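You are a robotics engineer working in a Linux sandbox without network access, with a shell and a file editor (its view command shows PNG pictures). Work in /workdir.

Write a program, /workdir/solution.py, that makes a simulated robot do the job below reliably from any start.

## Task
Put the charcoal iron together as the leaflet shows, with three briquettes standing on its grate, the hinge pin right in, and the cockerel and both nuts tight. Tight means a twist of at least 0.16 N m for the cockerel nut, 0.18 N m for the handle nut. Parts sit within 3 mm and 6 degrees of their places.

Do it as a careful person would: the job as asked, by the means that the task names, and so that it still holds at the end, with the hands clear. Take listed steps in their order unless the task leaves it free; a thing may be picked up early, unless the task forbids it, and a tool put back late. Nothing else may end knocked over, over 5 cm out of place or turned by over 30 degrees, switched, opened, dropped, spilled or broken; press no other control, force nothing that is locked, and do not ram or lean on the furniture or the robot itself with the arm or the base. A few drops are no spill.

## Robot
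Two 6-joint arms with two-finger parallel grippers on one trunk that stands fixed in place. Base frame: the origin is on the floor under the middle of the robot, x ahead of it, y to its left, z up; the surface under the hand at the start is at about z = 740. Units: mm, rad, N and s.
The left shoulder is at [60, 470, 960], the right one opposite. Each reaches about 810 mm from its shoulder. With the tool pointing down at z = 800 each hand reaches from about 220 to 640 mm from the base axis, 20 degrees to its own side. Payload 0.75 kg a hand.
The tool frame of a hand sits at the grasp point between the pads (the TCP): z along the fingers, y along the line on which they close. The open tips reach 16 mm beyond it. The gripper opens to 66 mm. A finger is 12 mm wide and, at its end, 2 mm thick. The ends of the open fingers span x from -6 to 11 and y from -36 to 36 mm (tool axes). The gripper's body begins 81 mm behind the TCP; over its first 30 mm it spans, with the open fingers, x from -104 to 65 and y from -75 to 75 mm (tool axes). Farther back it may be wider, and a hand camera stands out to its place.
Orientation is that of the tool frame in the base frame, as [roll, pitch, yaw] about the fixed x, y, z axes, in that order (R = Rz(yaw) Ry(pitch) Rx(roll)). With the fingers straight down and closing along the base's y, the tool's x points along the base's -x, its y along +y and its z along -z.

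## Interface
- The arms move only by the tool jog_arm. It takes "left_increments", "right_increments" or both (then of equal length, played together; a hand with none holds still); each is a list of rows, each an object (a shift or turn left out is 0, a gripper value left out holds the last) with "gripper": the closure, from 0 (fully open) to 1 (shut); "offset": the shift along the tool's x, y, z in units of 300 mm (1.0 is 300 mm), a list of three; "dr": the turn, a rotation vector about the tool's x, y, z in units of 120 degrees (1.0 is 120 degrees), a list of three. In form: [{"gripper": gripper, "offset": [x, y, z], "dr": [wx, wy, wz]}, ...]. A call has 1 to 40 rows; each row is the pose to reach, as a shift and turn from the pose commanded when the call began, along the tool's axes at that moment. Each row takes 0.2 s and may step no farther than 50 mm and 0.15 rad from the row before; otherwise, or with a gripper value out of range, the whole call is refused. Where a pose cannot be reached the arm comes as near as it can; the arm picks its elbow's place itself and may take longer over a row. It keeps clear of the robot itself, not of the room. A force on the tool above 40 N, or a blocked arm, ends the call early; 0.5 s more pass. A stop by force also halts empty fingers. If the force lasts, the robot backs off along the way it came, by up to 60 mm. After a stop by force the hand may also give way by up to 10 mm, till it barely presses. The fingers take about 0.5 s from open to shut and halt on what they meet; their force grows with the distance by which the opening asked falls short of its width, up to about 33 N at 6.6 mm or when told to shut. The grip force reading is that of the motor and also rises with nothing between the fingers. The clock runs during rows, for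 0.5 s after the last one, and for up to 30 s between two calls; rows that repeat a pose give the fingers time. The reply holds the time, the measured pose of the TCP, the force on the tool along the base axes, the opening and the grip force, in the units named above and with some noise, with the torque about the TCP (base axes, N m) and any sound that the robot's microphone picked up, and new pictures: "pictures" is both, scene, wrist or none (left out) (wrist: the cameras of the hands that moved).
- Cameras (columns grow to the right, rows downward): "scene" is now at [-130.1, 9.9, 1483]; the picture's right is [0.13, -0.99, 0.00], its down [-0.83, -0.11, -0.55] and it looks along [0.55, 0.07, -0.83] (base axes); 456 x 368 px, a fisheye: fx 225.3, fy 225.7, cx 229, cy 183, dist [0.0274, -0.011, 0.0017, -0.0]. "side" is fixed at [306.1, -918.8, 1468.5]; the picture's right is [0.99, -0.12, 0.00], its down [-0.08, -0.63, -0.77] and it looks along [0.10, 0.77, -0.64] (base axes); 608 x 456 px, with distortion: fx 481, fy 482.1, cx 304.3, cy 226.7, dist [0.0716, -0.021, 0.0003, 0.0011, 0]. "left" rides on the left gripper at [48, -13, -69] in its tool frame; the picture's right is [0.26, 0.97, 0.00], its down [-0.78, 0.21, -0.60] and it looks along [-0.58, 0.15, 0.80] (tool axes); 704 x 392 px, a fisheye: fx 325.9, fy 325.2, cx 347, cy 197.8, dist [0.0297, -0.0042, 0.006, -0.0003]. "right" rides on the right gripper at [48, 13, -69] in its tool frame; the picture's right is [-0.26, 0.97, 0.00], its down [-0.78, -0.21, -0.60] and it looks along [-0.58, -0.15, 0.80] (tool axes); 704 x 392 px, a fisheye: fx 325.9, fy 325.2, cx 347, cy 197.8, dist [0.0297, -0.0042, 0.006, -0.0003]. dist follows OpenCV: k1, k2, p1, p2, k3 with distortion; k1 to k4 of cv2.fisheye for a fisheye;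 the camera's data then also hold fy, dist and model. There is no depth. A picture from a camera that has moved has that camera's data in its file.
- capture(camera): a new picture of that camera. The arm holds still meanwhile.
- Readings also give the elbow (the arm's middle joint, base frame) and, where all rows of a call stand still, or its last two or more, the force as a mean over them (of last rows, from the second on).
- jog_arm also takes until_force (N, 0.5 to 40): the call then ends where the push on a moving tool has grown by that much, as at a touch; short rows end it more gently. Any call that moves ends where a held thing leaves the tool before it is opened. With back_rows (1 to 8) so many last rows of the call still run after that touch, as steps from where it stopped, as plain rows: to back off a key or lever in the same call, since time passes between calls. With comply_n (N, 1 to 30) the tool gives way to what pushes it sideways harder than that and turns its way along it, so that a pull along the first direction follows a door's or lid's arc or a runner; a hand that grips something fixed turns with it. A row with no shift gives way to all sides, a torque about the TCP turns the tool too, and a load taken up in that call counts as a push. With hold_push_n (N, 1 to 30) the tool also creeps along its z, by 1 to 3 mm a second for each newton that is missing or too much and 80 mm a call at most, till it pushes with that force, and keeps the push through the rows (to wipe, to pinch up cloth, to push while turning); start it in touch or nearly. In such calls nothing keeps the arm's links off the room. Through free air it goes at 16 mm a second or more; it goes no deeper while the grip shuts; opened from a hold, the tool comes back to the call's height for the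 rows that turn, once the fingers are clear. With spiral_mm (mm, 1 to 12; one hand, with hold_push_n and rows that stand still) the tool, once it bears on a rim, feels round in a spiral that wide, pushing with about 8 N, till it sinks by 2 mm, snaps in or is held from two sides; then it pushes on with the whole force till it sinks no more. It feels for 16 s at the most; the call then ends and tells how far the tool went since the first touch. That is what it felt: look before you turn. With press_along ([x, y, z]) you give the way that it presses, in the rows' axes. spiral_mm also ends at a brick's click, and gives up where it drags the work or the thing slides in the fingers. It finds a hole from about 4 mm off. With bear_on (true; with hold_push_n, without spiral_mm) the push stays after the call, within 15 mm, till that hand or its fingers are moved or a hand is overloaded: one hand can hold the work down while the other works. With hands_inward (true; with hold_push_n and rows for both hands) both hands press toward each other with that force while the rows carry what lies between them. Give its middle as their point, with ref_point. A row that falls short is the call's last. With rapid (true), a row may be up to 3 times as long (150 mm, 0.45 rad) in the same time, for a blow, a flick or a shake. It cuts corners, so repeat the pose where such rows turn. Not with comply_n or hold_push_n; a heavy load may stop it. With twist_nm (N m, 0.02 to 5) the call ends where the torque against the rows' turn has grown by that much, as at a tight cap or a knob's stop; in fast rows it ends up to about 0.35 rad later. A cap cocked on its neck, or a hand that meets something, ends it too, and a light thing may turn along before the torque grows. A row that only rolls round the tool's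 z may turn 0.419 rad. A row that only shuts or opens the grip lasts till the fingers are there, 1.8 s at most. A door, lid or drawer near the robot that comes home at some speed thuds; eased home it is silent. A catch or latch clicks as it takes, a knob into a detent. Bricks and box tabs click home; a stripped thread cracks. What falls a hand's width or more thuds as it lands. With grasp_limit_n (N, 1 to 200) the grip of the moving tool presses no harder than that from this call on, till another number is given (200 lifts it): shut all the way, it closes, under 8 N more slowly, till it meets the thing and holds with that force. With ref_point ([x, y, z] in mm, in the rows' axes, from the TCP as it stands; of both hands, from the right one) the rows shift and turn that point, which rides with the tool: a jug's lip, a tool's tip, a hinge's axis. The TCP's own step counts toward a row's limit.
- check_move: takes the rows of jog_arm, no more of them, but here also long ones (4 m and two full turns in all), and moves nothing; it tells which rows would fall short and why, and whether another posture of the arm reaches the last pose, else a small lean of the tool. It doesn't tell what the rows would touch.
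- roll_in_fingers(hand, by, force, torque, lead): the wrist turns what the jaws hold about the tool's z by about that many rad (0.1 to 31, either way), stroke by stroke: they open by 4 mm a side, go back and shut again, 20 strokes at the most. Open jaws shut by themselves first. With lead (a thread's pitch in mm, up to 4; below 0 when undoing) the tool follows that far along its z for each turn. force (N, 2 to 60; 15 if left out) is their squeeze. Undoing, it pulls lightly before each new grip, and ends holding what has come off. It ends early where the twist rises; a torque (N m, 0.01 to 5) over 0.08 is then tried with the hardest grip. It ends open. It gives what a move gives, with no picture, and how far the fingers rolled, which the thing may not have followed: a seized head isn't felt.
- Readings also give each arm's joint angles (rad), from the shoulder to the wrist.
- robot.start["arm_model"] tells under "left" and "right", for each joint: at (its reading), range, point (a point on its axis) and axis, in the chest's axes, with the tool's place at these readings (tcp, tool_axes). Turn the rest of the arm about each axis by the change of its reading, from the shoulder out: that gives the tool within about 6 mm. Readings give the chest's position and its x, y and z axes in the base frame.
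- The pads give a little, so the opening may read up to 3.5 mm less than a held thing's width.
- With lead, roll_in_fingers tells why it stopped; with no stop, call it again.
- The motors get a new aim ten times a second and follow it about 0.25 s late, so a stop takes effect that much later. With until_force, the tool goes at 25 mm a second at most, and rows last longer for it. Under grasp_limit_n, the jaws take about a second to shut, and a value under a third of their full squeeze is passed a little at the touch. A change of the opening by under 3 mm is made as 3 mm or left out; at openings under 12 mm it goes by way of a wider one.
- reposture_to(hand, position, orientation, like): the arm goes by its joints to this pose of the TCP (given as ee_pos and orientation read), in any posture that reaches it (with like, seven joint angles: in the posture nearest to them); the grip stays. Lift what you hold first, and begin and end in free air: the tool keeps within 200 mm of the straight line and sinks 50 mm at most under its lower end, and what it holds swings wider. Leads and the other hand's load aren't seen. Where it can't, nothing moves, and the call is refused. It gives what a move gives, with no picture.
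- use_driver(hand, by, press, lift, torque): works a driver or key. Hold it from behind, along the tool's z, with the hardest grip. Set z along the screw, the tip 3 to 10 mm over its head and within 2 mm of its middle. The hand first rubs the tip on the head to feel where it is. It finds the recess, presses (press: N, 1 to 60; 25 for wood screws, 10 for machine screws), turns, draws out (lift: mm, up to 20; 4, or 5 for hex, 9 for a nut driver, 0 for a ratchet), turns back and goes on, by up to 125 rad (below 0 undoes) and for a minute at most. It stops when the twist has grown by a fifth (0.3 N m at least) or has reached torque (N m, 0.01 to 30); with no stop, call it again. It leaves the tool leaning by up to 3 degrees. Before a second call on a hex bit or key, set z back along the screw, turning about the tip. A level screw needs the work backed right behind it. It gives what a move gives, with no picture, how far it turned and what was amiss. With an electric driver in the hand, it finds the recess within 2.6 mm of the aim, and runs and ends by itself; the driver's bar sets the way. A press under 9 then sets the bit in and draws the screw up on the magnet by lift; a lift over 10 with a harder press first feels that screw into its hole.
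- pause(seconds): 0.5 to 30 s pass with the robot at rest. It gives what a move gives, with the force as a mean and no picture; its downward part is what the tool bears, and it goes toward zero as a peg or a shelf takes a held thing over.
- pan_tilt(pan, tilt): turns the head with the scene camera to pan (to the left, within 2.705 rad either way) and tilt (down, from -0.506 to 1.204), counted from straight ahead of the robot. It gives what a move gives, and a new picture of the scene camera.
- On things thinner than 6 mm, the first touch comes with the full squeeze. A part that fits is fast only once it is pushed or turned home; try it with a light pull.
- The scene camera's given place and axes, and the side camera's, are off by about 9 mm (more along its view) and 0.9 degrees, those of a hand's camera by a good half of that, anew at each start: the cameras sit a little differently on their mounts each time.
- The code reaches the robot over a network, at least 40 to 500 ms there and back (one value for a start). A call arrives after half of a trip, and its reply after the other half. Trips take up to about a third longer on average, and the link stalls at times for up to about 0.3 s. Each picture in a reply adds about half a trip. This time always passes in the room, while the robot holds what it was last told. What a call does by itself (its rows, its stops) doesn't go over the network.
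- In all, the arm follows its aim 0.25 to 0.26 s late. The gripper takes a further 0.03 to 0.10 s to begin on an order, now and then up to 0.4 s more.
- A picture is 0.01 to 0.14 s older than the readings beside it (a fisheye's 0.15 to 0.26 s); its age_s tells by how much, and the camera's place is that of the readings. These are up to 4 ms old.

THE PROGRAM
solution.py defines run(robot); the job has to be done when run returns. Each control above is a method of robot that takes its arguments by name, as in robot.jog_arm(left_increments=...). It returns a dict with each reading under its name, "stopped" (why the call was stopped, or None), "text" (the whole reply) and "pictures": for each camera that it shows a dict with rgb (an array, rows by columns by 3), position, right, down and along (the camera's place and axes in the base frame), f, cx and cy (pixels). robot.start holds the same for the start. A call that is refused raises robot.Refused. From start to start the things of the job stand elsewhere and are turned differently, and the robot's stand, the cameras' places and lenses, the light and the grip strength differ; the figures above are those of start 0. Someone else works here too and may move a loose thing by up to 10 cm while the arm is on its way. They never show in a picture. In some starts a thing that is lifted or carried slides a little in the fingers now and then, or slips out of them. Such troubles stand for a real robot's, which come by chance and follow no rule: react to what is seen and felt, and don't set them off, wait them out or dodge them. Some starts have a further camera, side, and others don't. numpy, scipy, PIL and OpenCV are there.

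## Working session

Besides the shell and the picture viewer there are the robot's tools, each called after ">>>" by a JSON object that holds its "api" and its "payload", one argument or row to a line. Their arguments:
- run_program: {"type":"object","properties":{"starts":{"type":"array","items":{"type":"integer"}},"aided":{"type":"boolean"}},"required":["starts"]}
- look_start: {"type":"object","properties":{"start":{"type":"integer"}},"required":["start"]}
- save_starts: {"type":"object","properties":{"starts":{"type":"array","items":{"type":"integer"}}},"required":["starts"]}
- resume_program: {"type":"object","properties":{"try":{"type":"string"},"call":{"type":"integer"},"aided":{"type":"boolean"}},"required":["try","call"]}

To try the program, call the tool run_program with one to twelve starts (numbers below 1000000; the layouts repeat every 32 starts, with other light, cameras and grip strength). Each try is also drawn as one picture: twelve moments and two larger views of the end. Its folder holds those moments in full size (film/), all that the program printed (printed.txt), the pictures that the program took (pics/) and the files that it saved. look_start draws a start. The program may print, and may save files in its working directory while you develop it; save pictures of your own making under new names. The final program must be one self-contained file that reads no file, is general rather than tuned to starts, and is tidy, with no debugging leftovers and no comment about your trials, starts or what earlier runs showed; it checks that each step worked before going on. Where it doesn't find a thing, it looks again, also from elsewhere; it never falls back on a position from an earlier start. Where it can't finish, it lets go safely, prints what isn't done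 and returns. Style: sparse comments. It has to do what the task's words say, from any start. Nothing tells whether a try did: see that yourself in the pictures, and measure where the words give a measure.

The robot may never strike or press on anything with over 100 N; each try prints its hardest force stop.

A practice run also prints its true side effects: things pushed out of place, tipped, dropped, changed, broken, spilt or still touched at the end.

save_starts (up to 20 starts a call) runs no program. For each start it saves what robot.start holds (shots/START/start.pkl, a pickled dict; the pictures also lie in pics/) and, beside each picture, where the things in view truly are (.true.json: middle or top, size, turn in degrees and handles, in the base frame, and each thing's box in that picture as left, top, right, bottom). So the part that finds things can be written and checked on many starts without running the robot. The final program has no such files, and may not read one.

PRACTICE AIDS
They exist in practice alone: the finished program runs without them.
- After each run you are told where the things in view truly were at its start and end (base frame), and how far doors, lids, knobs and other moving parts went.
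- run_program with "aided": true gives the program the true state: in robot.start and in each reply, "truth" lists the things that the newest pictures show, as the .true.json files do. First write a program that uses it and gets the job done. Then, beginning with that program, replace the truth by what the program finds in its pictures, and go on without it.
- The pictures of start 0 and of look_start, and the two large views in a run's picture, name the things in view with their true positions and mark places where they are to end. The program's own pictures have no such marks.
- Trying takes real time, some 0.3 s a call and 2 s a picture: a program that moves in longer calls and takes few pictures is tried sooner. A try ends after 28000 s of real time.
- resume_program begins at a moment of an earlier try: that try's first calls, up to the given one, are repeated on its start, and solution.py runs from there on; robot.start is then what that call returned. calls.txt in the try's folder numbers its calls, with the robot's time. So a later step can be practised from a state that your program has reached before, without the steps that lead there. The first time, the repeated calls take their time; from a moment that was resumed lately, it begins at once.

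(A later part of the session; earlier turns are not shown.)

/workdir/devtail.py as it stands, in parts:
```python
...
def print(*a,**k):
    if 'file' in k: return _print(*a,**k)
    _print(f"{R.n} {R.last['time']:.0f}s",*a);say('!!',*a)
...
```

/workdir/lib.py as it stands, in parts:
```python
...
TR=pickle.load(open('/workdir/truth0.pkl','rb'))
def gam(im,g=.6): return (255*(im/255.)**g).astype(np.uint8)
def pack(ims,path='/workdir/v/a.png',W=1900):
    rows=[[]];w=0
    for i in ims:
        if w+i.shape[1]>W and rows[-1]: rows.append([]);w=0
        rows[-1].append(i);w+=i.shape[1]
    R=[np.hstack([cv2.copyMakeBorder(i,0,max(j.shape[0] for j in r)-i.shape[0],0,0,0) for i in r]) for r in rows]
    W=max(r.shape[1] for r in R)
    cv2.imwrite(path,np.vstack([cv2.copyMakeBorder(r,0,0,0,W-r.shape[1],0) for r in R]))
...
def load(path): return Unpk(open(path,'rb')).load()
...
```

```bash
cd /workdir; cat src/i_plan.py
```

```text
# Planning grips, and where the heavy body is dragged to

LIFTS = shift(z=np.array([0, 12, 30, 55]))
FIRST_LOOK = shift(z=40), shift(z=-65)
BENCH = np.arange(290, 460, 15), np.arange(-150, 151, 15), np.arange(-180, 180, 12)
UNCHECKED = 0.7
RELAY = {COVER: 16, SHIELD: 16, GRATE: 6}  # what it costs to set a part down and take it anew
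FOOTING, GYRATION = np.array([95.0, 0, 0]), 65.0


def effort(arm, tools, opening):
    """What tool poses cost by reach, lean and view, apart from the things around; infinite if impossible."""
    cost = np.full(tools.shape[:-2], np.inf)
    sane = (tools[..., 2, 2] < -0.3) & (abs(tools[..., 2, 1]) < 0.55)
    T = tools[sane]
    q, slack = arm.solve(T)
    w = opening / 2 + 2
    P = carry(T, [(-1.5, w, 16), (-1.5, -w, 16), (8.4, w, 16), (8.4, -w, 16), (67, 13 * arm.side, -57), (-109, 0, -89),
                  (-109, 0, -150), (-29, 78, -78), (-29, -78, -78), (29, 78, -78), (29, -78, -78)])
    clear = np.minimum(P[..., 2] - TABLE, np.maximum(P[..., 0] - 185, P[..., 2] - 835)).min(-1)
    sight = T[:, 2, :3] @ [-0.45, 0, 0.89]
    cost[sane] = np.where((slack > 0.04) & (clear > 0.3), 0.1 / (abs(slack) + 0.05) + 2 * (1 + T[:, 2, 2])
                          + 0.7 * (1 + sight) + 0.03 * abs(q[:, 5]), np.inf)
    return cost


def cheapest_chain(cost, grip_cost, fee, ending):
    """The cheapest places and grips, in turn, from place 0 to an ending, with up to two stops."""
    after, options, plans = ending, [], []
    for _ in range(3):
        put = (cost + after[:, None]).argmin(0)
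        onward = cost + grip_cost + cost[put, np.arange(len(put))] + after[put]
        options.insert(0, (onward.argmin(1), put))
        chain, place = [], 0
        for grips, places in options:
            chain += [(place, grips[place]), (places[grips[place]], grips[place])]
            place = chain[-1][0]
        plans.append((onward[0].min(), chain))
        after = fee + onward.min(1)
    return min(plans, key=lambda plan: plan[0])


def footprint(P):
    """Roughly the distance of points, in the iron's frame, from the body as seen from above."""
    rear = np.where(P[..., 2] > 10, -22, 0)
    return np.maximum(abs(P[..., 1]) - half_width(P[..., 0]), np.maximum(rear - P[..., 0], P[..., 0] - 220))


@lru_cache(None)
def pulls(x, y):
    """How the body slides, step by step, when it is pulled in various directions at a point."""
    arm = np.array([x, y, 0]) - FOOTING
    a = (heading(arm) + np.arange(-105, 106, 15)) * DEG
    v = np.c_[np.cos(a), np.sin(a), 0 * a]
    spin = np.cross(arm, v) / GYRATION ** 2
    step = twist(np.c_[v, spin] / norm(v + np.cross(spin, arm), axis=1)[:, None])
    step = np.linalg.matrix_power(step, 15)
    return frame(FOOTING) @ np.stack([np.linalg.matrix_power(step, n) for n in range(1, 17)], 1) @ frame(-FOOTING)


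class Planner(Shop):
    def __init__(self, robot):
        super().__init__(robot)
        self.reserved, self.failures = [], Counter()

    def loose_things(self):
        return [t for t in self.things if t.parent is None and t.kind not in (*FIXED, BODY, SHIELD)]

    def spots(self, thing):
        """Free poses on the table where a thing could be set down, and what each costs."""
        free = np.uint8(self.inland > 6)
        for P in self.reserved + [carry(t.pose, t.shape.corners) for t in self.things if t is not thing]:
            cv2.fillConvexPoly(free, cv2.convexHull(np.int32(cell_of(P).round())), 0)
        space = np.uint8(np.minimum(CELL * cv2.distanceTransform(free, cv2.DIST_L2, 3), 255))
        places = shift(*mesh(np.arange(280, 640, 30), np.arange(-540, 541, 30)), TABLE)
        places = places[pick(space, cell_of(places[:, :3, 3])) * 255 > 18]
        poses, fees = [], []
        for rank, (rest, period) in enumerate(r for r in thing.kind.rests if carry(r[0], thing.shape.corners)[:, 2].min() < 1):
            T = (places[:, None] @ turn(Z, np.arange(0, period, 30)) @ rest).reshape(-1, 4, 4)
            room = 255 * pick(space, cell_of(carry(T, thing.shape.skin(15)))).min(1)
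            poses.append(T[room > 12])
            fees.append(1.5 + (rank > 0) + 8 / room[room > 12] + norm(carry(poses[-1], thing.shape.centre) - thing.centre, axis=1) / 500)
        return np.concatenate(poses), np.concatenate(fees)

    def hindrance(self, arm, thing, pose, grip, way, skip):
        """What the things around add to the cost of a grip at a pose, and the gaps to them."""
        tool = pose @ grip.T
        tools = way @ tool
        q, slack = arm.solve(tools)
        if slack.min() < 0.01 or abs(np.diff(q, axis=0)).max() > 1.5:
            return np.inf, {}
        if way is LIFTS:
            tools = np.concatenate([tools, [FIRST_LOOK[0] @ tool @ FIRST_LOOK[1]]])
        opening = grip.opening if way is LIFTS else grip.release
        gaps = {key: gap.min() for key, gap in self.gaps(arm, tools, opening, skip=[thing]).items()}
        least = min(gap + 1.5 * (key is None or key in self.all(BOARD)) + 6 * (key is None) for key, gap in gaps.items() if key not in skip)
        return np.inf if least < 1.5 or gaps[None] < 0.2 else 2 * max(1 - least / 8, 0) ** 2 + 0.05 / (slack.min() + 0.05), gaps

    @lru_cache(None)
    def grips(self, kind, arm):
        """The grips in which the hand keeps off the part itself."""
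        return [g for g in kind.grips if min(
            separation(shape, g.T[None], 4, kind.shape, np.eye(4))[0] - margin
            for shape, margin in ((finger_shape(g.opening), 0.2), (palm_shape(arm.side), 2))) > 0]

    def plan(self, thing, goal, way=None, skip=()):
        """The grips and puts that take a thing to its goal or, if no way in is given, aside to wait for that."""
        kind = thing.kind
        holds = [(arm, grip) for arm in self.arms for grip in self.grips(kind, arm)]
        grip_cost = [grip.cost + self.failures[arm, grip] for arm, grip in holds]
        if thing.parent:
            holds.append((thing.parent, Grip(inv(thing.local), thing.grip.width, thing.grip.final)))
            grip_cost.append(0)
        for stops in (False, True)[way is None:]:
            spots, fees = self.spots(thing) if stops else (np.zeros((0, 4, 4)), np.zeros(0))
            poses = np.concatenate([[thing.pose, goal], spots])[:, None] @ kind.same
            cost = np.stack([effort(arm, poses @ grip.T, grip.opening) for arm, grip in holds], -1)
            cost[1, :, [not grip.final for _, grip in holds]] = np.inf
            cost, checked = cost + UNCHECKED, {}
            if thing.parent:
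                cost[0], cost[0, 0, -1], checked[0, 0, len(holds) - 1] = np.inf, 0, {}
            least, fee = cost.min(1), np.r_[np.inf, np.inf, fees]
            ending = np.r_[np.inf, 0, fees + np.inf]
            if way is None:
                ending = fee + (least + np.minimum(least[1], 2 + RELAY.get(kind, 3)))[:, :len(holds) - bool(thing.parent)].min(1)
            for _ in range(500):
                total, chain = cheapest_chain(least, np.array(grip_cost), fee, ending)
                chain = [(place, cost[place, :, hold].argmin(), hold) for place, hold in chain]
                fresh = [link for link in chain if link not in checked]
                if total > (40 if stops else 6.5):
                    break
                if not fresh:
                    return [SimpleNamespace(arm=holds[h][0], grip=holds[h][1], same=kind.same[s], pose=poses[p, s],
                                            gaps=checked[p, s, h]) for p, s, h in chain]
                p, s, h = fresh[0]
                extra, checked[p, s, h] = self.hindrance(holds[h][0], thing, poses[p, s], holds[h][1], way if p == 1 else LIFTS, skip)
                cost[p, s, h] += extra - UNCHECKED
                least[p, h] = cost[p, :, h].min()
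        return None

    def bench_costs(self, steps):
        """What these steps of the assembly would cost with the body at each pose of a grid."""
        x, y, yaw = mesh(*BENCH)
        poses = shift(x, y, TABLE) @ turn(Z, yaw) @ frame(-FOOTING)
        room, crowd = self.obstruction(poses)
        total = np.where(room > 12, 0.0, np.inf)
        for step in sorted(steps, key=lambda s: s.kind not in (COVER, SHIELD, PIN)):
            kind, live = step.kind, np.isfinite(total)
            built = [(BODY.shape, np.eye(4))] + [(s.kind.shape, s.seat) for s in STEPS[:step.number]]
            things = [t for t in self.all(kind) if t.parent is None]
            costs = []
            for arm in self.arms:
                grips = np.array([g.T for g in self.grips(kind, arm) if g.final])
                pick_up = np.mean([np.minimum(effort(arm, (t.pose @ kind.same)[:, None] @ grips, 30).min(0), 1 + RELAY.get(kind, 3))
                                   for t in things] or np.zeros((1, len(grips))), 0)
                holds = step.way[0] @ step.seat @ kind.same[::1 + len(kind.same) // 20, None] @ grips
                holds, pick_up = holds.reshape(-1, 4, 4), np.tile(pick_up, len(holds))
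                hand = finger_shape(kind.grips[0].release), palm_shape(arm.side)
                use = np.flatnonzero((holds[:, 2, 2] < (-0.9 if kind in (SHORT_SLEEVE, LONG_SLEEVE) else -0.3))
                                     & (np.min([separation(part, holds, 8, *other) for part in hand for other in built], 0) > 1.5))
                use = use[::1 + len(use) // 14]
                tools = poses[live, None, None] @ np.stack([holds[use], step.way[-1] @ inv(step.way[0]) @ holds[use]])
                costs.append((effort(arm, tools, 30).max(1) + pick_up[use]).min(1))
            total[live] += np.min(costs, 0)
        total = (total - total.min()).reshape([len(r) for r in BENCH])
        return total + 0.4 * uniform_filter(np.minimum(total, 20), 3, mode=("nearest", "nearest", "wrap"))

    def obstruction(self, poses):
        """For poses of the body: the room from the table's edge and what must stay, and the loose things too near."""
        loose, back = self.loose_things(), inv(poses)
        room = 255 * pick(self.inland, cell_of(carry(poses, np.c_[mirrored(STATIONS[::2], WIDTHS[::2]), np.zeros(8)]))).min(-1) + 12
        crowd = np.zeros(room.shape, int)
        for thing in self.things:
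            if thing.kind is not BODY:
                P = carry(thing.pose, thing.shape.skin(14))
                P = P[P[:, 2] < TABLE + 110]
                P[:, 2] = TABLE + 30 * (thing.kind is not BOARD)
                near = norm((carry(poses, FOOTING) - thing.centre)[..., :2], axis=-1) < thing.shape.radius + 150
                gap = np.full(room.shape, 99.0)
                gap[near] = footprint(carry(back[near], np.unique((P / 8).round(), axis=0) * 8)).min(-1)
                if thing in loose:
                    crowd |= (gap < 20) << loose.index(thing)
                else:
                    room = np.minimum(room, gap)
        return room, crowd

    def drags(self, pose, banned):
        """The single drags of the body from a pose, with their costs and the loose things in their way."""
        found, least = [], min(self.obstruction(pose[None])[0][0] - 1, 12)
        for arm in self.arms:
            best = {}
            for grip in self.grips(BODY, arm):
                if (arm, grip) not in banned and np.isfinite(effort(arm, pose @ grip.T, grip.opening)):
                    best.setdefault(tuple(carry(grip.T, [3.4, 0, 7])[:2].round()), []).append(grip)
            for point, grips in best.items():
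                paths = pose @ pulls(*point)
                tools = paths @ np.array([g.T for g in grips])[:, None, None]
                jumps = abs(np.diff(arm.solve(tools)[0], axis=2, prepend=arm.solve(tools[:, :, :1])[0])).max(-1) > 1
                cost = np.maximum.accumulate(np.where(jumps, np.inf, effort(arm, tools, 15)), 2)
                room, crowd = self.obstruction(paths)
                crowd, which = np.bitwise_or.accumulate(crowd, 1), cost.argmin(0)
                cost = cost.min(0) + 1 + 0.03 * np.arange(16) + 0.6 * (abs(np.arange(15) - 7) > 6)[:, None]
                found += [SimpleNamespace(arm=arm, grip=grips[which[i, n]], path=paths[i, :n + 1], cost=cost[i, n], crowd=crowd[i, n])
                          for i, n in np.argwhere(np.isfinite(cost) & (np.minimum.accumulate(room, 1) > least))]
        return found

    def plan_drags(self, pose, bench, banned):
        """The drags, if any, that are worth their cost."""
        x, y, yaw = mesh(*BENCH)
        good = np.argsort(bench.ravel())[:400:2]

        def worth(poses):
            at = np.c_[carry(poses, FOOTING)[:, :2], heading(poses[..., 0])]
            cell = np.int32(((at - [r[0] for r in BENCH]) / [15, 15, 12]).round()) % [999, 999, 30]
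            there = np.where((cell < bench.shape).all(1), bench[tuple(np.minimum(cell, np.array(bench.shape) - 1).T)], np.inf)
            way = np.hypot(at[:, :1] - x[good], at[:, 1:2] - y[good]) / 60 + abs(wrap(at[:, 2:] - yaw[good])) / 40
            return there, (bench.ravel()[good] + way).min(1)

        beam = [(0.0, 0, [], pose)]
        best = worth(pose[None])[0][0], []
        for _ in range(4):
            reached = [(cost + d.cost + 1.5 * int(d.crowd & ~crowd).bit_count(), crowd | d.crowd, steps + [d], d.path[-1])
                       for cost, crowd, steps, start in beam if cost + 1.3 < best[0] for d in self.drags(start, banned)]
            if not reached:
                break
            costs, (there, hope) = np.array([r[0] for r in reached]), worth(np.array([r[3] for r in reached]))
            best = min(best, ((costs + there).min(), reached[(costs + there).argmin()][2]), key=lambda plan: plan[0])
            beam = []
            for i in np.argsort(costs + hope):
                if all(norm((reached[i][3] - other[3])[:2] @ [[0, 200], [0, 0], [0, 0], [1, 1]], axis=0).max() > 50 for other in beam):
                    beam.append(reached[i])
                if len(beam) == 6:
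                    break
        if not np.isfinite(best[0]):
            raise Trouble("no way was found to bring the body within reach")
        return best[1]
```

```bash
cd /workdir; cat src/j_hands.py src/k_job.py devtail.py
```

```text
# Taking parts and putting them down

class Hands(Planner):
    def glide(self, arm, T, step=12, **options):
        arm.glide(T, step, **options)
        self.require_free(arm)

    def home_in(self, arm, T, point, within=0.7, free=None):
        """Corrects the tool's place until a point of it is where the pose T puts it."""
        for _ in range(3):
            arm.tune(point, free)
            self.glide(arm, T, 6)
            miss = arm.miss(point)
            if norm(miss if free is None else np.cross(miss, free)) < within:
                break
        TRACE(self, 'home', arm, miss)
        return miss

    def reach(self, thing, arm, grip, same):
        """Brings the open fingers round a thing."""
        def aim(height=0):
            return shift(z=height) @ thing.pose @ same @ grip.T

        first = FIRST_LOOK[0] @ aim() @ FIRST_LOOK[1]
        self.travel(arm, first, OPEN if self.room(arm, first[None], OPEN)[0] > 5 else grip.opening)
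        self.failures[arm, grip] += 0.7
        if not self.look(arm, thing):
            self.lose(thing)
            raise Trouble(f"the {thing.kind.name} is not where it was")
        for height in (28, 12):
            if arm.solve(LIFTS @ aim())[1].min() < 0 or self.room(arm, LIFTS @ aim(), grip.opening, skip=[thing]).min() < -0.3:
                raise Trouble(f"there is no room to grip the {thing.kind.name}")
            arm.tune(grip.pads)
            self.glide(arm, aim(height), 20, opening=grip.opening, rest=3, pictures="wrist")
            self.look(arm, thing, only=True)
        if norm(self.home_in(arm, aim(), grip.pads)) > 2.5:
            raise Trouble(f"the fingers did not get round the {thing.kind.name}")

    def close(self, arm, kind, grip):
        arm.grip(0, grasp_limit_n=kind.squeeze)
        TRACE(self, 'close', arm, grip)
        if not -4.5 < arm.gap - grip.width < 3:
            arm.grip(max(grip.opening, min(arm.gap + 6, OPEN)))
            raise Trouble(f"the {kind.name} was not gripped well")

    def take(self, thing, link):
        arm, grip = link.arm, link.grip
        self.reach(thing, arm, grip, link.same)
        self.close(arm, thing.kind, grip)
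        pads = link.same @ grip.T @ grip.pads
        off = untwist(inv(arm.pose @ grip.pads) @ thing.pose @ pads) * [1, 0, 1, 0, 1, 0]
        self.put(thing, arm, grip.pads @ twist(off) @ inv(pads), (0.8, 0.3, 0.8), (1, 2, 1))
        arm.held, thing.grip, arm.width = thing, grip, arm.gap
        self.glide(arm, shift(z=55) @ forward(arm.side, arm.goal), 10, rest=3, pictures="wrist")
        self.inspect(arm)
        self.failures[arm, grip] -= 0.7

    def inspect(self, arm, *wanted, only=False):
        """Looks at what the hand holds, and at other things."""
        thing = arm.held
        if arm.gap < min(arm.width - 3, 3):
            raise Trouble(f"the {thing.kind.name} slipped out")
        return self.look(arm, *wanted, only=only)

    def bear(self, arm, aim, point, way_out, beyond=(2, 5, 8)):
        """Moves on past a pose till the load bears on something, and tells how far short of the pose that is."""
        for depth in beyond:
            self.glide(arm, frame(-depth * way_out) @ aim, 4)
            if arm.miss(point) @ way_out < -1.6:
                break
        short = (arm.pose @ point - aim @ point)[:3, 3] @ way_out
        TRACE(self, 'bear', arm, short, arm.miss(point))
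        return short

    def let_go(self, arm, opening, way_out):
        """Takes the push off what the hand holds and opens the fingers."""
        push = min(arm.miss() @ way_out + 0.7, 0)
        self.glide(arm, frame(-push * way_out) @ forward(arm.side, arm.goal), 4, rest=1)
        arm.grip(opening)
        arm.held = None

    def set_down(self, thing, link):
        arm = thing.parent

        def aim(height=0):
            return shift(z=height) @ link.pose @ inv(thing.local)

        self.travel(arm, aim(40))
        self.inspect(arm)
        if min(gap[0] for key, gap in self.gaps(arm, aim()[None], thing.grip.opening, thing).items() if key) < 0:
            raise Trouble(f"the place for the {thing.kind.name} is taken")
        arm.tune()
        self.glide(arm, aim(7))
        arm.tune()
        self.bear(arm, aim(), PAD, Z)
        rest = frame((arm.pose @ thing.local - link.pose)[:3, 3] * [1, 1, 0]) @ link.pose
        self.let_go(arm, thing.grip.opening, Z)
        self.put(thing, None, rest, (2, 2, 0.4), (0.3, 0.3, 3))
        self.glide(arm, aim_up(arm, 50), rest=3, pictures="wrist")
        if not self.look(arm, thing):
            self.lose(thing)

    def drag(self, body, move):
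        arm, grip = move.arm, move.grip
        path = inv(body.pose) @ move.path
        self.reach(body, arm, grip, np.eye(4))
        self.close(arm, BODY, grip)
        hold = inv(body.pose) @ forward(arm.side, arm.goal)
        tools = np.concatenate([[body.pose], body.pose @ path]) @ hold
        tools = np.concatenate([blend(a, b, [0.5, 1]) for a, b in zip(tools, tools[1:])])
        arm.follow(arm.solve(tools)[0], rest=2)
        TRACE(self, 'drag', arm)
        if not arm.halted:
            arm.glide(frame(arm.miss() * [1, 1, 0]) @ tools[-1], 7)
            TRACE(self, 'drag', arm)
        T = arm.pose @ inv(hold)
        point = carry(hold, grip.pads[:3, 3]) * [1, 1, 0]
        T = shift(*carry(T, point)[:2], TABLE) @ turn(Z, heading(T[:, 0])) @ frame(-point)
        self.put(body, None, T, (3, 3, 0.4), (0.2, 0.2, 0.5))
        A = adjoint(frame(point))
        self.P[body.slot, body.slot] += A @ spread(0, (0, 0, 7)) @ A.T
        arm.glide(T @ hold, 7)
        arm.grip(grip.opening + 6)
        self.glide(arm, aim_up(arm, 60), rest=3, pictures="wrist")
        seen = self.look(arm, body)
        TRACE(self, 'dragged', body, move, T)
        self.travel(arm, self.outlook(arm, body.centre * [1, 1, 0] + TABLE * Z, 260, []), OPEN)
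        if not self.look(arm, body) and not seen:
            self.lose(body)
        TRACE(self, 'dragged', body, move, T)
        self.failures[arm, grip] -= 0.7


def aim_up(arm, height):
    return shift(z=height) @ forward(arm.side, arm.goal)


# The assembly

class Job(Hands):
    def __init__(self, robot):
        super().__init__(robot)
        self.surveyed, self.bench, self.fitted = False, None, []

    def body(self):
        return self.need(BODY)

    def base(self, step):
        """The part on which a step builds, and the seat in its frame."""
        if step.seat[2, 3] > RIM + 1 and step.kind not in (PIN, COCKEREL):
            return self.all(COVER)[0], shift(z=-RIM) @ step.seat
        return self.body(), step.seat

    def engage(self, thing, step, same):
        """Brings a held part to where it begins to mate and a little way in."""
        arm, (base, seat) = thing.parent, self.base(step)

        def aim(out):
            return base.pose @ frame(out * step.way_out) @ seat @ same @ inv(thing.local)

        def tip():
            return thing.local @ inv(same) @ step.tip

        self.travel(arm, aim(step.entry + 25))
        if not self.inspect(arm, base):
            raise Trouble("the iron is not where it was")
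        way_out = base.pose[:3, :3] @ step.way_out
        for attempt in range(6):
            for out in (12, 5)[attempt > 0:]:
                arm.tune(tip(), way_out if attempt else None)
                self.glide(arm, aim(step.entry + out), 8, rest=3, pictures="wrist")
                self.inspect(arm, base, only=True)
            self.home_in(arm, aim(step.entry + 2.5), tip(), 0.45)
            self.glide(arm, aim(step.entry - 7), 3)
            TRACE(self, 'engage', arm, arm.miss(tip()), way_out)
            if arm.miss(tip()) @ way_out > -3:
                return aim, tip(), way_out
        raise Trouble(f"the {thing.kind.name} did not go in")

    def insert(self, thing, step, same):
        arm, (base, seat) = thing.parent, self.base(step)
        aim, tip, way_out = self.engage(thing, step, same)
        outs = np.linspace(step.entry - 7, step.drop + 1, int((step.entry - step.drop) / 20) + 2)[1:]
        for out in outs:
            self.glide(arm, aim(out), 6)
            TRACE(self, 'slide', arm, out, arm.miss(tip), way_out)
            if arm.miss(tip) @ way_out < -8:
                break
        short = self.bear(arm, aim(0), tip, way_out) if not step.drop else -arm.miss(tip) @ way_out
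        if short > 3:
            self.glide(arm, aim(step.entry + 10), 8)
            raise Trouble(f"the {thing.kind.name} stuck {short:.0f} mm from its seat")
        self.let_go(arm, thing.grip.release, way_out)
        self.put(thing, base, seat @ same, 1.0, 1.0)
        self.glide(arm, aim_up(arm, 25 + step.entry * step.way_out[2]), rest=3, pictures="wrist")
        self.look(arm, thing)
        TRACE(self, 'seated', thing, untwist(inv(seat @ same) @ thing.local))

    def goal(self, kind, body_pose):
        return body_pose @ next(step for step in STEPS[len(self.fitted):] if step.kind is kind).seat

    def clear_away(self, thing, body_pose):
        """Sets a thing down where it is out of the way."""
        for _ in range(6):
            chain = self.plan(thing, self.goal(thing.kind, body_pose))
            TRACE(self, 'plan', thing, chain)
            if chain is None:
                raise Trouble(f"the {thing.kind.name} cannot be moved aside")
            if thing.parent is None:
                self.take(thing, chain[0])
            else:
                self.set_down(thing, chain[1])
                if len(chain) == 2:
                    return

    def place_body(self):
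        """Takes one step toward having the body where both arms can work on it; true once it is there."""
        for arm in self.arms:
            if arm.held:
                self.clear_away(arm.held, self.body().pose)
        body = self.body()
        if self.bench is None:
            self.bench = self.bench_costs(STEPS[len(self.fitted):])
        moves = self.plan_drags(body.pose, self.bench, {key for key, n in self.failures.items() if n > 1.2})
        TRACE(self, 'drags', body, moves)
        end = moves[-1].path[-1] if moves else body.pose
        self.reserved = [carry(T, BODY.shape.corners * [1.1, 1.3, 1]) for move in moves for T in move.path]
        self.reserved.append(carry(end, ELBOW_ROOM))
        if not moves:
            return True
        crowd = [t for i, t in enumerate(self.loose_things()) if moves[0].crowd >> i & 1]
        if crowd:
            self.clear_away(crowd[0], end)
        else:
            self.drag(body, moves[0])
        return False

    def advance(self, step):
        """Takes one step toward having a part in its seat."""
        thing, body = self.need(step.kind), self.body()
        goal, way = body.pose @ step.seat, body.pose @ step.way @ inv(body.pose)
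        chain = self.plan(thing, goal, way)
        TRACE(self, 'plan', thing, chain)
        if chain is None and thing.parent:
            self.clear_away(thing, body.pose)
        elif chain is None:
            others = [t for t in self.loose_things() if t is not thing]
            chain = self.plan(thing, goal, way, others)
            for link in chain or ():
                for other in others:
                    if link.gaps[other] < 1.5:
                        self.reserved.append(carry(other.pose, other.shape.corners) + 0)
                        return self.clear_away(other, body.pose)
            raise Trouble(f"no way was found to bring the {step.kind.name} to its seat")
        elif thing.parent is None:
            self.take(thing, chain[0])
        elif len(chain) > 2:
            self.set_down(thing, chain[1])
        else:
            self.insert(thing, step, chain[1].same)
            self.fitted.append(thing)

    def recover(self):
        for arm in self.arms:
            if arm.held and arm.gap < min(arm.width - 3, 3):
                self.lose(arm.held)
                arm.grip(20)

    def work(self):
        troubles = 0
        while len(self.fitted) < len(STEPS):
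            TRACE(self, 'step')
            try:
                if not self.surveyed:
                    self.first_survey()
                    self.surveyed, self.placed = True, False
                elif not self.placed:
                    self.placed = self.place_body()
                else:
                    self.advance(STEPS[len(self.fitted)])
            except Trouble as trouble:
                print("Trouble:", trouble)
                troubles += 1
                if troubles > 3:
                    raise
                self.recover()


ELBOW_ROOM = np.array([(-50, -170, 0), (30, -170, 0), (240, -50, 0), (240, 50, 0), (120, 80, 0), (-50, 70, 0)])


# ---- dev only
import pickle,os,time,glob,json,traceback
cv2.setNumThreads(1)
np.set_printoptions(linewidth=200,suppress=True,precision=1)
class Recorder:
    def __init__(s,robot,n=0):
        s.robot=robot;s.start=robot.start;s.Refused=robot.Refused;s.n=n;s.log=[];s.keep('start',{},robot.start)
    def keep(s,name,kw,r):
        s.last=r;r=dict(r);r['pictures']={k:{a:b for a,b in p.items() if a!='rgb'} for k,p in r.get('pictures',{}).items()}
        s.log.append(dict(n=s.n,name=name,kw=kw,reply=r))
    def __getattr__(s,name):
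        def f(**kw):
            s.n+=1;r=getattr(s.robot,name)(**kw);s.keep(name,kw,r);return r
        return f
    def save(s): pickle.dump(s.log,open('log.pkl','wb'))
KINDS=[k for f in FAMILIES for k in f]+[STAND,LEAFLET]
GRIPID={id(g):(k.name,i) for k in KINDS for i,g in enumerate(k.grips)}
class Pk(pickle.Pickler):
    def persistent_id(s,o):
        if isinstance(o,Kind): return 'K',o.name
        if isinstance(o,Shape): return next(('S',k.name) for k in KINDS if k.shape is o)
        if isinstance(o,(View,Recorder)): return 'N',''
        if isinstance(o,Grip) and id(o) in GRIPID: return 'G',GRIPID[id(o)]
        if isinstance(o,type) and o.__name__ in('Job','Arm','Thing','Grip'): return 'C',o.__name__
class Unpk(pickle.Unpickler):
    def persistent_load(s,p):
        K={k.name:k for k in KINDS}
        return K[p[1]] if p[0]=='K' else K[p[1]].shape if p[0]=='S' else K[p[1][0]].grips[min(p[1][1],len(K[p[1][0]].grips)-1)] if p[0]=='G' else globals()[p[1]] if p[0]=='C' else None
def draw(w,v,z=1.,g=.7):
    im=cv2.resize((255*(v.rgb/255.)**g).astype(np.uint8)[...,::-1],None,fx=z,fy=z,interpolation=cv2.INTER_CUBIC);b=inv(w.camera(v))
    for t in w.things:
        if t.kind in FIXED or norm(carry(b,t.centre))>330: continue
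        T=b@t.pose;e=(v.whole if t.parent is v.arm else v).edges_of(t.shape,T,[(o.shape,b@o.pose) for o in w.things if o is not t],pitch=5);uv=v.project(carry(T,e.P))
        for (x,y),r in zip((uv+.5)*z-.5,e.rim): cv2.circle(im,(int(x*16),int(y*16)),10,((0,0,255) if r else (0,255,0)) if t in v.seen else (255,0,0),-1,16,4)
    return im[::-1,::-1].copy()
def fmt(a):
    if isinstance(a,Arm): return f"{a.name[0]} gap{a.gap:.1f} F{a.force.round()}"
    if isinstance(a,Thing): return a.kind.name+str(a.centre.round())
    if isinstance(a,Grip): return f"w{a.width}"
    if isinstance(a,(float,np.floating)): return f"{a:.1f}"
    return str(a)
def say(*a):
    print(f"{R.n} {R.last['time']:.0f}s",*[fmt(x) for x in a],file=LOG,flush=True)
def ckname(r): return f"{r['time']:.0f}_{r['left_ee_pos'][0]:.0f}_{r['right_ee_pos'][0]:.0f}"
class Stop(Exception): pass
def TRACE(w,what,*a):
    if what=='step':
        for arm in w.arms: arm.reply=dict(arm.reply,pictures={})
        w.call=R.n;w.sig=np.r_[R.last['time'],R.last['left_ee_pos'],R.last['right_ee_pos']]
        os.makedirs('ck',exist_ok=True);Pk(open(f'ck/{R.n}.pkl','wb')).dump(w);np.save(f'ck/{R.n}.npy',w.sig)
        say('== CK',len(w.fitted),f'cpu{time.process_time():.0f}')
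        if len(w.fitted)>=STOP_AT: raise Stop
    elif what=='look':
        v,wanted,seen=a;os.makedirs('dbg',exist_ok=True)
        cv2.imwrite(f'dbg/{R.n:04d}.jpg',draw(w,v,1.5),[cv2.IMWRITE_JPEG_QUALITY,88])
        ts=list(wanted)+[t for t in [v.arm.held] if t and t not in wanted]
        say('look',v.arm.name[0],*[f"{t.kind.name}:{v.seen[t].score:.2f}{v.seen[t].error[:3]}{v.seen[t].error[3:]/DEG}" if t in v.seen else t.kind.name+':-' for t in ts])
    elif what=='identify': say('identify missing',[k.name for k in w.missing()])
    elif what=='plan': say('plan',a[0],' '.join(f"{l.arm.name[0]}{angle((l.pose@l.grip.T)[:3,2],-Z):.0f}@{carry(l.pose,a[0].shape.centre)[:2].round()}" for l in a[1]) if a[1] else 'NONE')
    elif what=='drags':
        at=lambda T:f"{carry(T,FOOTING)[:2].round()}{heading(T[:,0]):.0f}"
        say('drags',at(a[0].pose),*[f"{d.arm.name[0]}{d.grip.T[:2,3].round()}n{len(d.path)}->{at(d.path[-1])}c{int(d.crowd).bit_count()}" for d in a[1]])
    elif what=='dragged':
        at=lambda T:f"{carry(T,FOOTING)[:2].round()}{heading(T[:,0]):.0f}"
        say('dragged',at(a[0].pose),'hand',at(a[2]),'plan',at(a[1].path[-1]))
    elif what=='drag': say(what,a[0],a[0].miss(),untwist(inv(forward(a[0].side,a[0].goal))@a[0].pose)[3:]/DEG,a[0].reply['stopped'])
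    elif what=='seated': say(what,a[0],a[1][:3],a[1][3:]/DEG)
    else: say(what,*a)
_print=print
def print(*a,**k):
    if 'file' in k: return _print(*a,**k)
    _print(f"{R.n} {R.last['time']:.0f}s",*a);say('!!',*a)
def run(robot):
    global R,LOG
    LOG=open('trace.txt','w');R=Recorder(robot);job=None
    if robot.start['time']>5:
        r=robot.start;sig=np.r_[r['time'],r['left_ee_pos'],r['right_ee_pos']]
        fs=sorted(glob.glob('/workdir/runs/*/ck/*.npy'),key=os.path.getmtime)[::-1]
        f=min(fs,key=lambda f:norm((np.load(f)-sig)*([.02]+[1]*6)).round(1));_print('resume',f[14:],norm(np.load(f)-sig).round(1))
        job=Unpk(open(f[:-3]+'pkl','rb')).load();R.n=job.call
        for a in job.arms: a.robot=R;a.take(dict(r,pictures={}))
    try:
        job=job or Job(R);job.work()
    except Stop: pass
    except Exception: say(traceback.format_exc());_print(traceback.format_exc()[-400:])
    finally: R.save();_print('fitted',len(job.fitted),'calls',R.n,'t',R.last['time'],'cpu',round(time.process_time()))
```

```bash
cd /workdir; ls runs | tr '\n' ' '; echo; ls runs/014*/pics | head -40; cat lib.py | head -60; cat show.py; cat sheet.py
```

```text
002_start1 004_start1 005_start1 005_start3 006_start3 006_start8 007_start3 008_start7 009_start7 010_start11 010_start16 011_start0 011_start1 011_start2 011_start3 012_start1 012_start12 012_start15 012_start18 012_start2 012_start23 012_start27 012_start4 012_start5 012_start6 012_start8 012_start9 013_start1 013_start12 013_start18 013_start2 014_start1 014_start2 015_start18 015_start21 
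runs/014_start1/pics:
000_left.json
000_left.png
000_right.json
000_right.png
000_scene.json
000_scene.png
000_side.json
000_side.png
005_right.json
005_right.png

runs/014_start2/pics:
000_left.json
000_left.png
000_right.json
000_right.png
000_scene.json
000_scene.png
000_side.json
000_side.png
005_right.json
005_right.png
import pickle,json,glob,time,os,sys
from plot import plot,grid
for f in sorted(glob.glob('/workdir/src/*.py')): exec(compile(open(f).read(),f,'exec'))
def TRACE(*a): pass
np.set_printoptions(linewidth=200,suppress=True,precision=2)
TR=pickle.load(open('/workdir/truth0.pkl','rb'))
def gam(im,g=.6): return (255*(im/255.)**g).astype(np.uint8)
def pack(ims,path='/workdir/v/a.png',W=1900):
    rows=[[]];w=0
    for i in ims:
        if w+i.shape[1]>W and rows[-1]: rows.append([]);w=0
        rows[-1].append(i);w+=i.shape[1]
    R=[np.hstack([cv2.copyMakeBorder(i,0,max(j.shape[0] for j in r)-i.shape[0],0,0,0) for i in r]) for r in rows]
    W=max(r.shape[1] for r in R)
    cv2.imwrite(path,np.vstack([cv2.copyMakeBorder(r,0,0,0,W-r.shape[1],0) for r in R]))
def rpose(r,h): return frame(r[h+'_ee_pos'],Rotation.from_euler('xyz',r[h+'_orientation']).as_matrix())
TN={'body':'charcoal iron body','lid':'iron lid','grate':'fire grate','briquette':'charcoal briquette','shutter':'air shutter','hinge pin':'hinge pin','cockerel':'cockerel nut','short sleeve':'short sleeve','long sleeve':'long sleeve','shield':'heat shield','handle':'wooden handle','nut':'handle nut'}
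def draw(w,v,z=1.,things=None,g=.7):
    im=cv2.resize(gam(v.rgb,g)[...,::-1],None,fx=z,fy=z,interpolation=cv2.INTER_CUBIC);b=inv(w.camera(v))
    im=(im*(.6+.4/255*cv2.resize(v.free,im.shape[1::-1]))[...,None]).astype(np.uint8)
    for t in things or w.things:
        T=b@t.pose;e=(v.whole if t.parent is v.arm else v).edges_of(t.shape,T,[(o.shape,b@o.pose) for o in w.things if o is not t],pitch=3);uv=v.project(carry(T,e.P))
        for (x,y),r in zip((uv+.5)*z-.5,e.rim): cv2.circle(im,(int(x*16),int(y*16)),10,((0,0,255) if r else (0,255,0)) if t in v.seen else (255,0,0),-1,16,4)
    return im[::-1,::-1].copy()
def report(w,st):
    out=[];A=[];B=[]
    near=lambda t:min((np.array(x['centre']) for x in TR[st%32] if x['name']==TN.get(t.kind.name)),key=lambda c:norm(c-t.centre))
    ts=[t for t in w.things if t.kind.name in TN]
    D=np.array([t.centre-near(t) for t in ts]);C=np.array([np.r_[t.centre[:2]-[450,0],300] for t in ts])/300;ok=norm(D,axis=1)<18
    M=np.linalg.lstsq(C[ok],D[ok],rcond=None)[0];R=D-C@M
    for k in [k for f in FAMILIES for k in f]:
        if len(w.all(k))<k.count: out.append(f'MISSING {k.name}')
        for t in w.all(k):
            if t in ts:
                d=R[ts.index(t)]
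                out.append(f"{k.name[:3]}{100*getattr(t,'rating',0):.0f}"+(f' {np.round(d,0)}' if norm(d)>2.5 and not(k is NUT and norm(d)>30) else ''))
    return ' '.join(out)+f' off {M[2].round()}'
def load_log(run):
    L=pickle.load(open(f'/workdir/runs/{run}/log.pkl','rb'))
    fs={k:sorted(glob.glob(f'/workdir/runs/{run}/pics/*_{k}.png')) for k in('left','right','scene','side')}
    for l in L:
        for k,p in l['reply']['pictures'].items(): p['file']=fs[k].pop(0) if fs[k] else None
    return L
def with_rgb(l):
    r=dict(l['reply']);r['pictures']={k:dict(p,rgb=cv2.imread(p['file'])[...,::-1].copy()) for k,p in r['pictures'].items()};return r
def survey_log(run,n=14):
    L=load_log(run);w=Planner(SimpleNamespace(start=L[0]['reply']));V=[]
    for l in L[1:]:
        for k in l['reply']['pictures']:
            if k in('left','right') and len(V)<n:
                a=w.arms[k=='right'];a.take(with_rgb(l));V.append(w.open_view(a))
    return w,V

class Pk(pickle.Pickler):
    def persistent_id(s,o):
        if isinstance(o,Kind): return 'K',o.name
        if isinstance(o,Shape):
            return next(('S',k.name) for k in KINDS if k.shape is o)
        if isinstance(o,View) or type(o).__name__=='Recorder': return 'N',''
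        if isinstance(o,Grip) and id(o) in GRIPID: return 'G',GRIPID[id(o)]
import pickle,cv2,numpy as np,sys
from plot import grid
def pics(run,pre=''):
    L=pickle.load(open(f'runs/{run}/log.pkl','rb'))
    return [(l['tag'],h,c,l) for l in L if l['tag'].startswith(pre) for h,c in l['pictures'].items()]
def gam(im,g=.6): return (255*(im/255.)**g).astype(np.uint8)
if __name__=='__main__':
    P=pics(sys.argv[1],sys.argv[2]);ims=[]
    for i,(t,h,c,l) in enumerate(P):
        im=gam(c['rgb'][::-1,::-1,::-1]).copy();cv2.putText(im,f'{i} {t}',(5,15),0,.5,(0,0,255));ims.append(im)
    grid(ims,3 if len(ims)>4 else 2,'v/a.png')
def load(path):
    import json
    c=json.load(open(path+'.json'));c['rgb']=cv2.imread(path+'.png')[...,::-1].copy();return c
import sys,cv2,numpy as np,glob
# sheet.py run n1,n2,.. [crop x0,y0,x1,y1 of 1056x588] [scale]
run=glob.glob(f'/workdir/runs/{sys.argv[1]}*')[0] if '_' not in sys.argv[1] else f'/workdir/runs/{sys.argv[1]}'
c=list(map(int,sys.argv[3].split(','))) if len(sys.argv)>3 else [230,60,830,520];z=float(sys.argv[4]) if len(sys.argv)>4 else 1
ims=[]
for n in sys.argv[2].split(','):
    im=cv2.imread(f'{run}/dbg/{int(n):04d}.jpg')[c[1]:c[3],c[0]:c[2]];im=cv2.resize(im,None,fx=z,fy=z,interpolation=cv2.INTER_AREA if z<1 else cv2.INTER_CUBIC).copy()
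    cv2.putText(im,n,(5,20),0,.7,(255,255,255),2);ims.append(im)
k=max(1,1850//ims[0].shape[1]);k=min(k,len(ims));ims+=[ims[0]*0]*(-len(ims)%k)
cv2.imwrite('/workdir/v/a.png',np.vstack([np.hstack(ims[i:i+k]) for i in range(0,len(ims),k)]))
```

```bash
cd /workdir; ls runs/015_start18 runs/015_start18/pics; python3 - <<'E'
from lib import *
for st in range(32):
    t=TR[st]
    ys=[x['centre'][1] for x in t]
    if st in(0,18,21): print(st,[(x['name'][:12],np.round(x['centre']).tolist()) for x in t if x['centre'][1]>250])
import glob
for f in sorted(glob.glob('worlds/*.pkl')):
    pass
print(len(glob.glob('worlds/*.pkl')))
E
grep -n "worlds" t*.py | head
```

```text
runs/015_start18:
calls.txt
film
film.png
log.pkl
pics
printed.txt
solution.py
trace.txt

runs/015_start18/pics:
000_left.json
000_left.png
000_right.json
000_right.png
000_scene.json
000_scene.png
000_side.json
000_side.png
001_scene.json
001_scene.png
0 [('charcoal bri', [564.0, 272.0, 762.0]), ('charcoal bri', [718.0, 280.0, 762.0])]
18 [('charcoal bri', [590.0, 337.0, 762.0])]
21 [('charcoal bri', [598.0, 316.0, 762.0])]
12
t10.py:16:    st,x,y,yaw=map(int,arg.split(','));w=load(f'worlds/{st}.pkl');b=w.all(BODY)[0]
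t12.py:4:    w=load(f'worlds/{st}.pkl');w.failures=Counter();t0=time.time()
t13.py:3:w=load(f'worlds/{sys.argv[1]}.pkl');w.failures=Counter()
t6.py:10:    dump(w,f'worlds/{st}.pkl')
t9.py:4:    w=load(f'worlds/{st}.pkl');b=w.all(BODY)[0];t0=time.time()
```

```bash
cd /workdir; python3 - <<'E'
from lib import *
ims=[]
for st in (18,21):
    for n in ('001_scene','000_side'):
        f=f'runs/015_start{st}/pics/{n}.png'
        if os.path.exists(f):
            im=cv2.imread(f);z=900/im.shape[1];ims.append(cv2.resize(gam(im,.75),None,fx=z,fy=z,interpolation=cv2.INTER_CUBIC))
            print(st,n,{k:v for k,v in json.load(open(f[:-3]+'json')).items() if k in('position','along')})
pack(ims)
E
```

```text
18 001_scene {'position': [-178.7, 101.9, 1558.8], 'along': [0.2621, 0.9439, -0.2009]}
18 000_side {'position': [192.1, -795.2, 1586.4], 'along': [0.2705, 0.6215, -0.7352]}
21 001_scene {'position': [-178.8, 101.8, 1558.9], 'along': [0.2613, 0.9442, -0.2004]}
21 000_side {'position': [-171.5, -90.0, 2202.8], 'along': [0.3751, 0.0331, -0.9264]}
```

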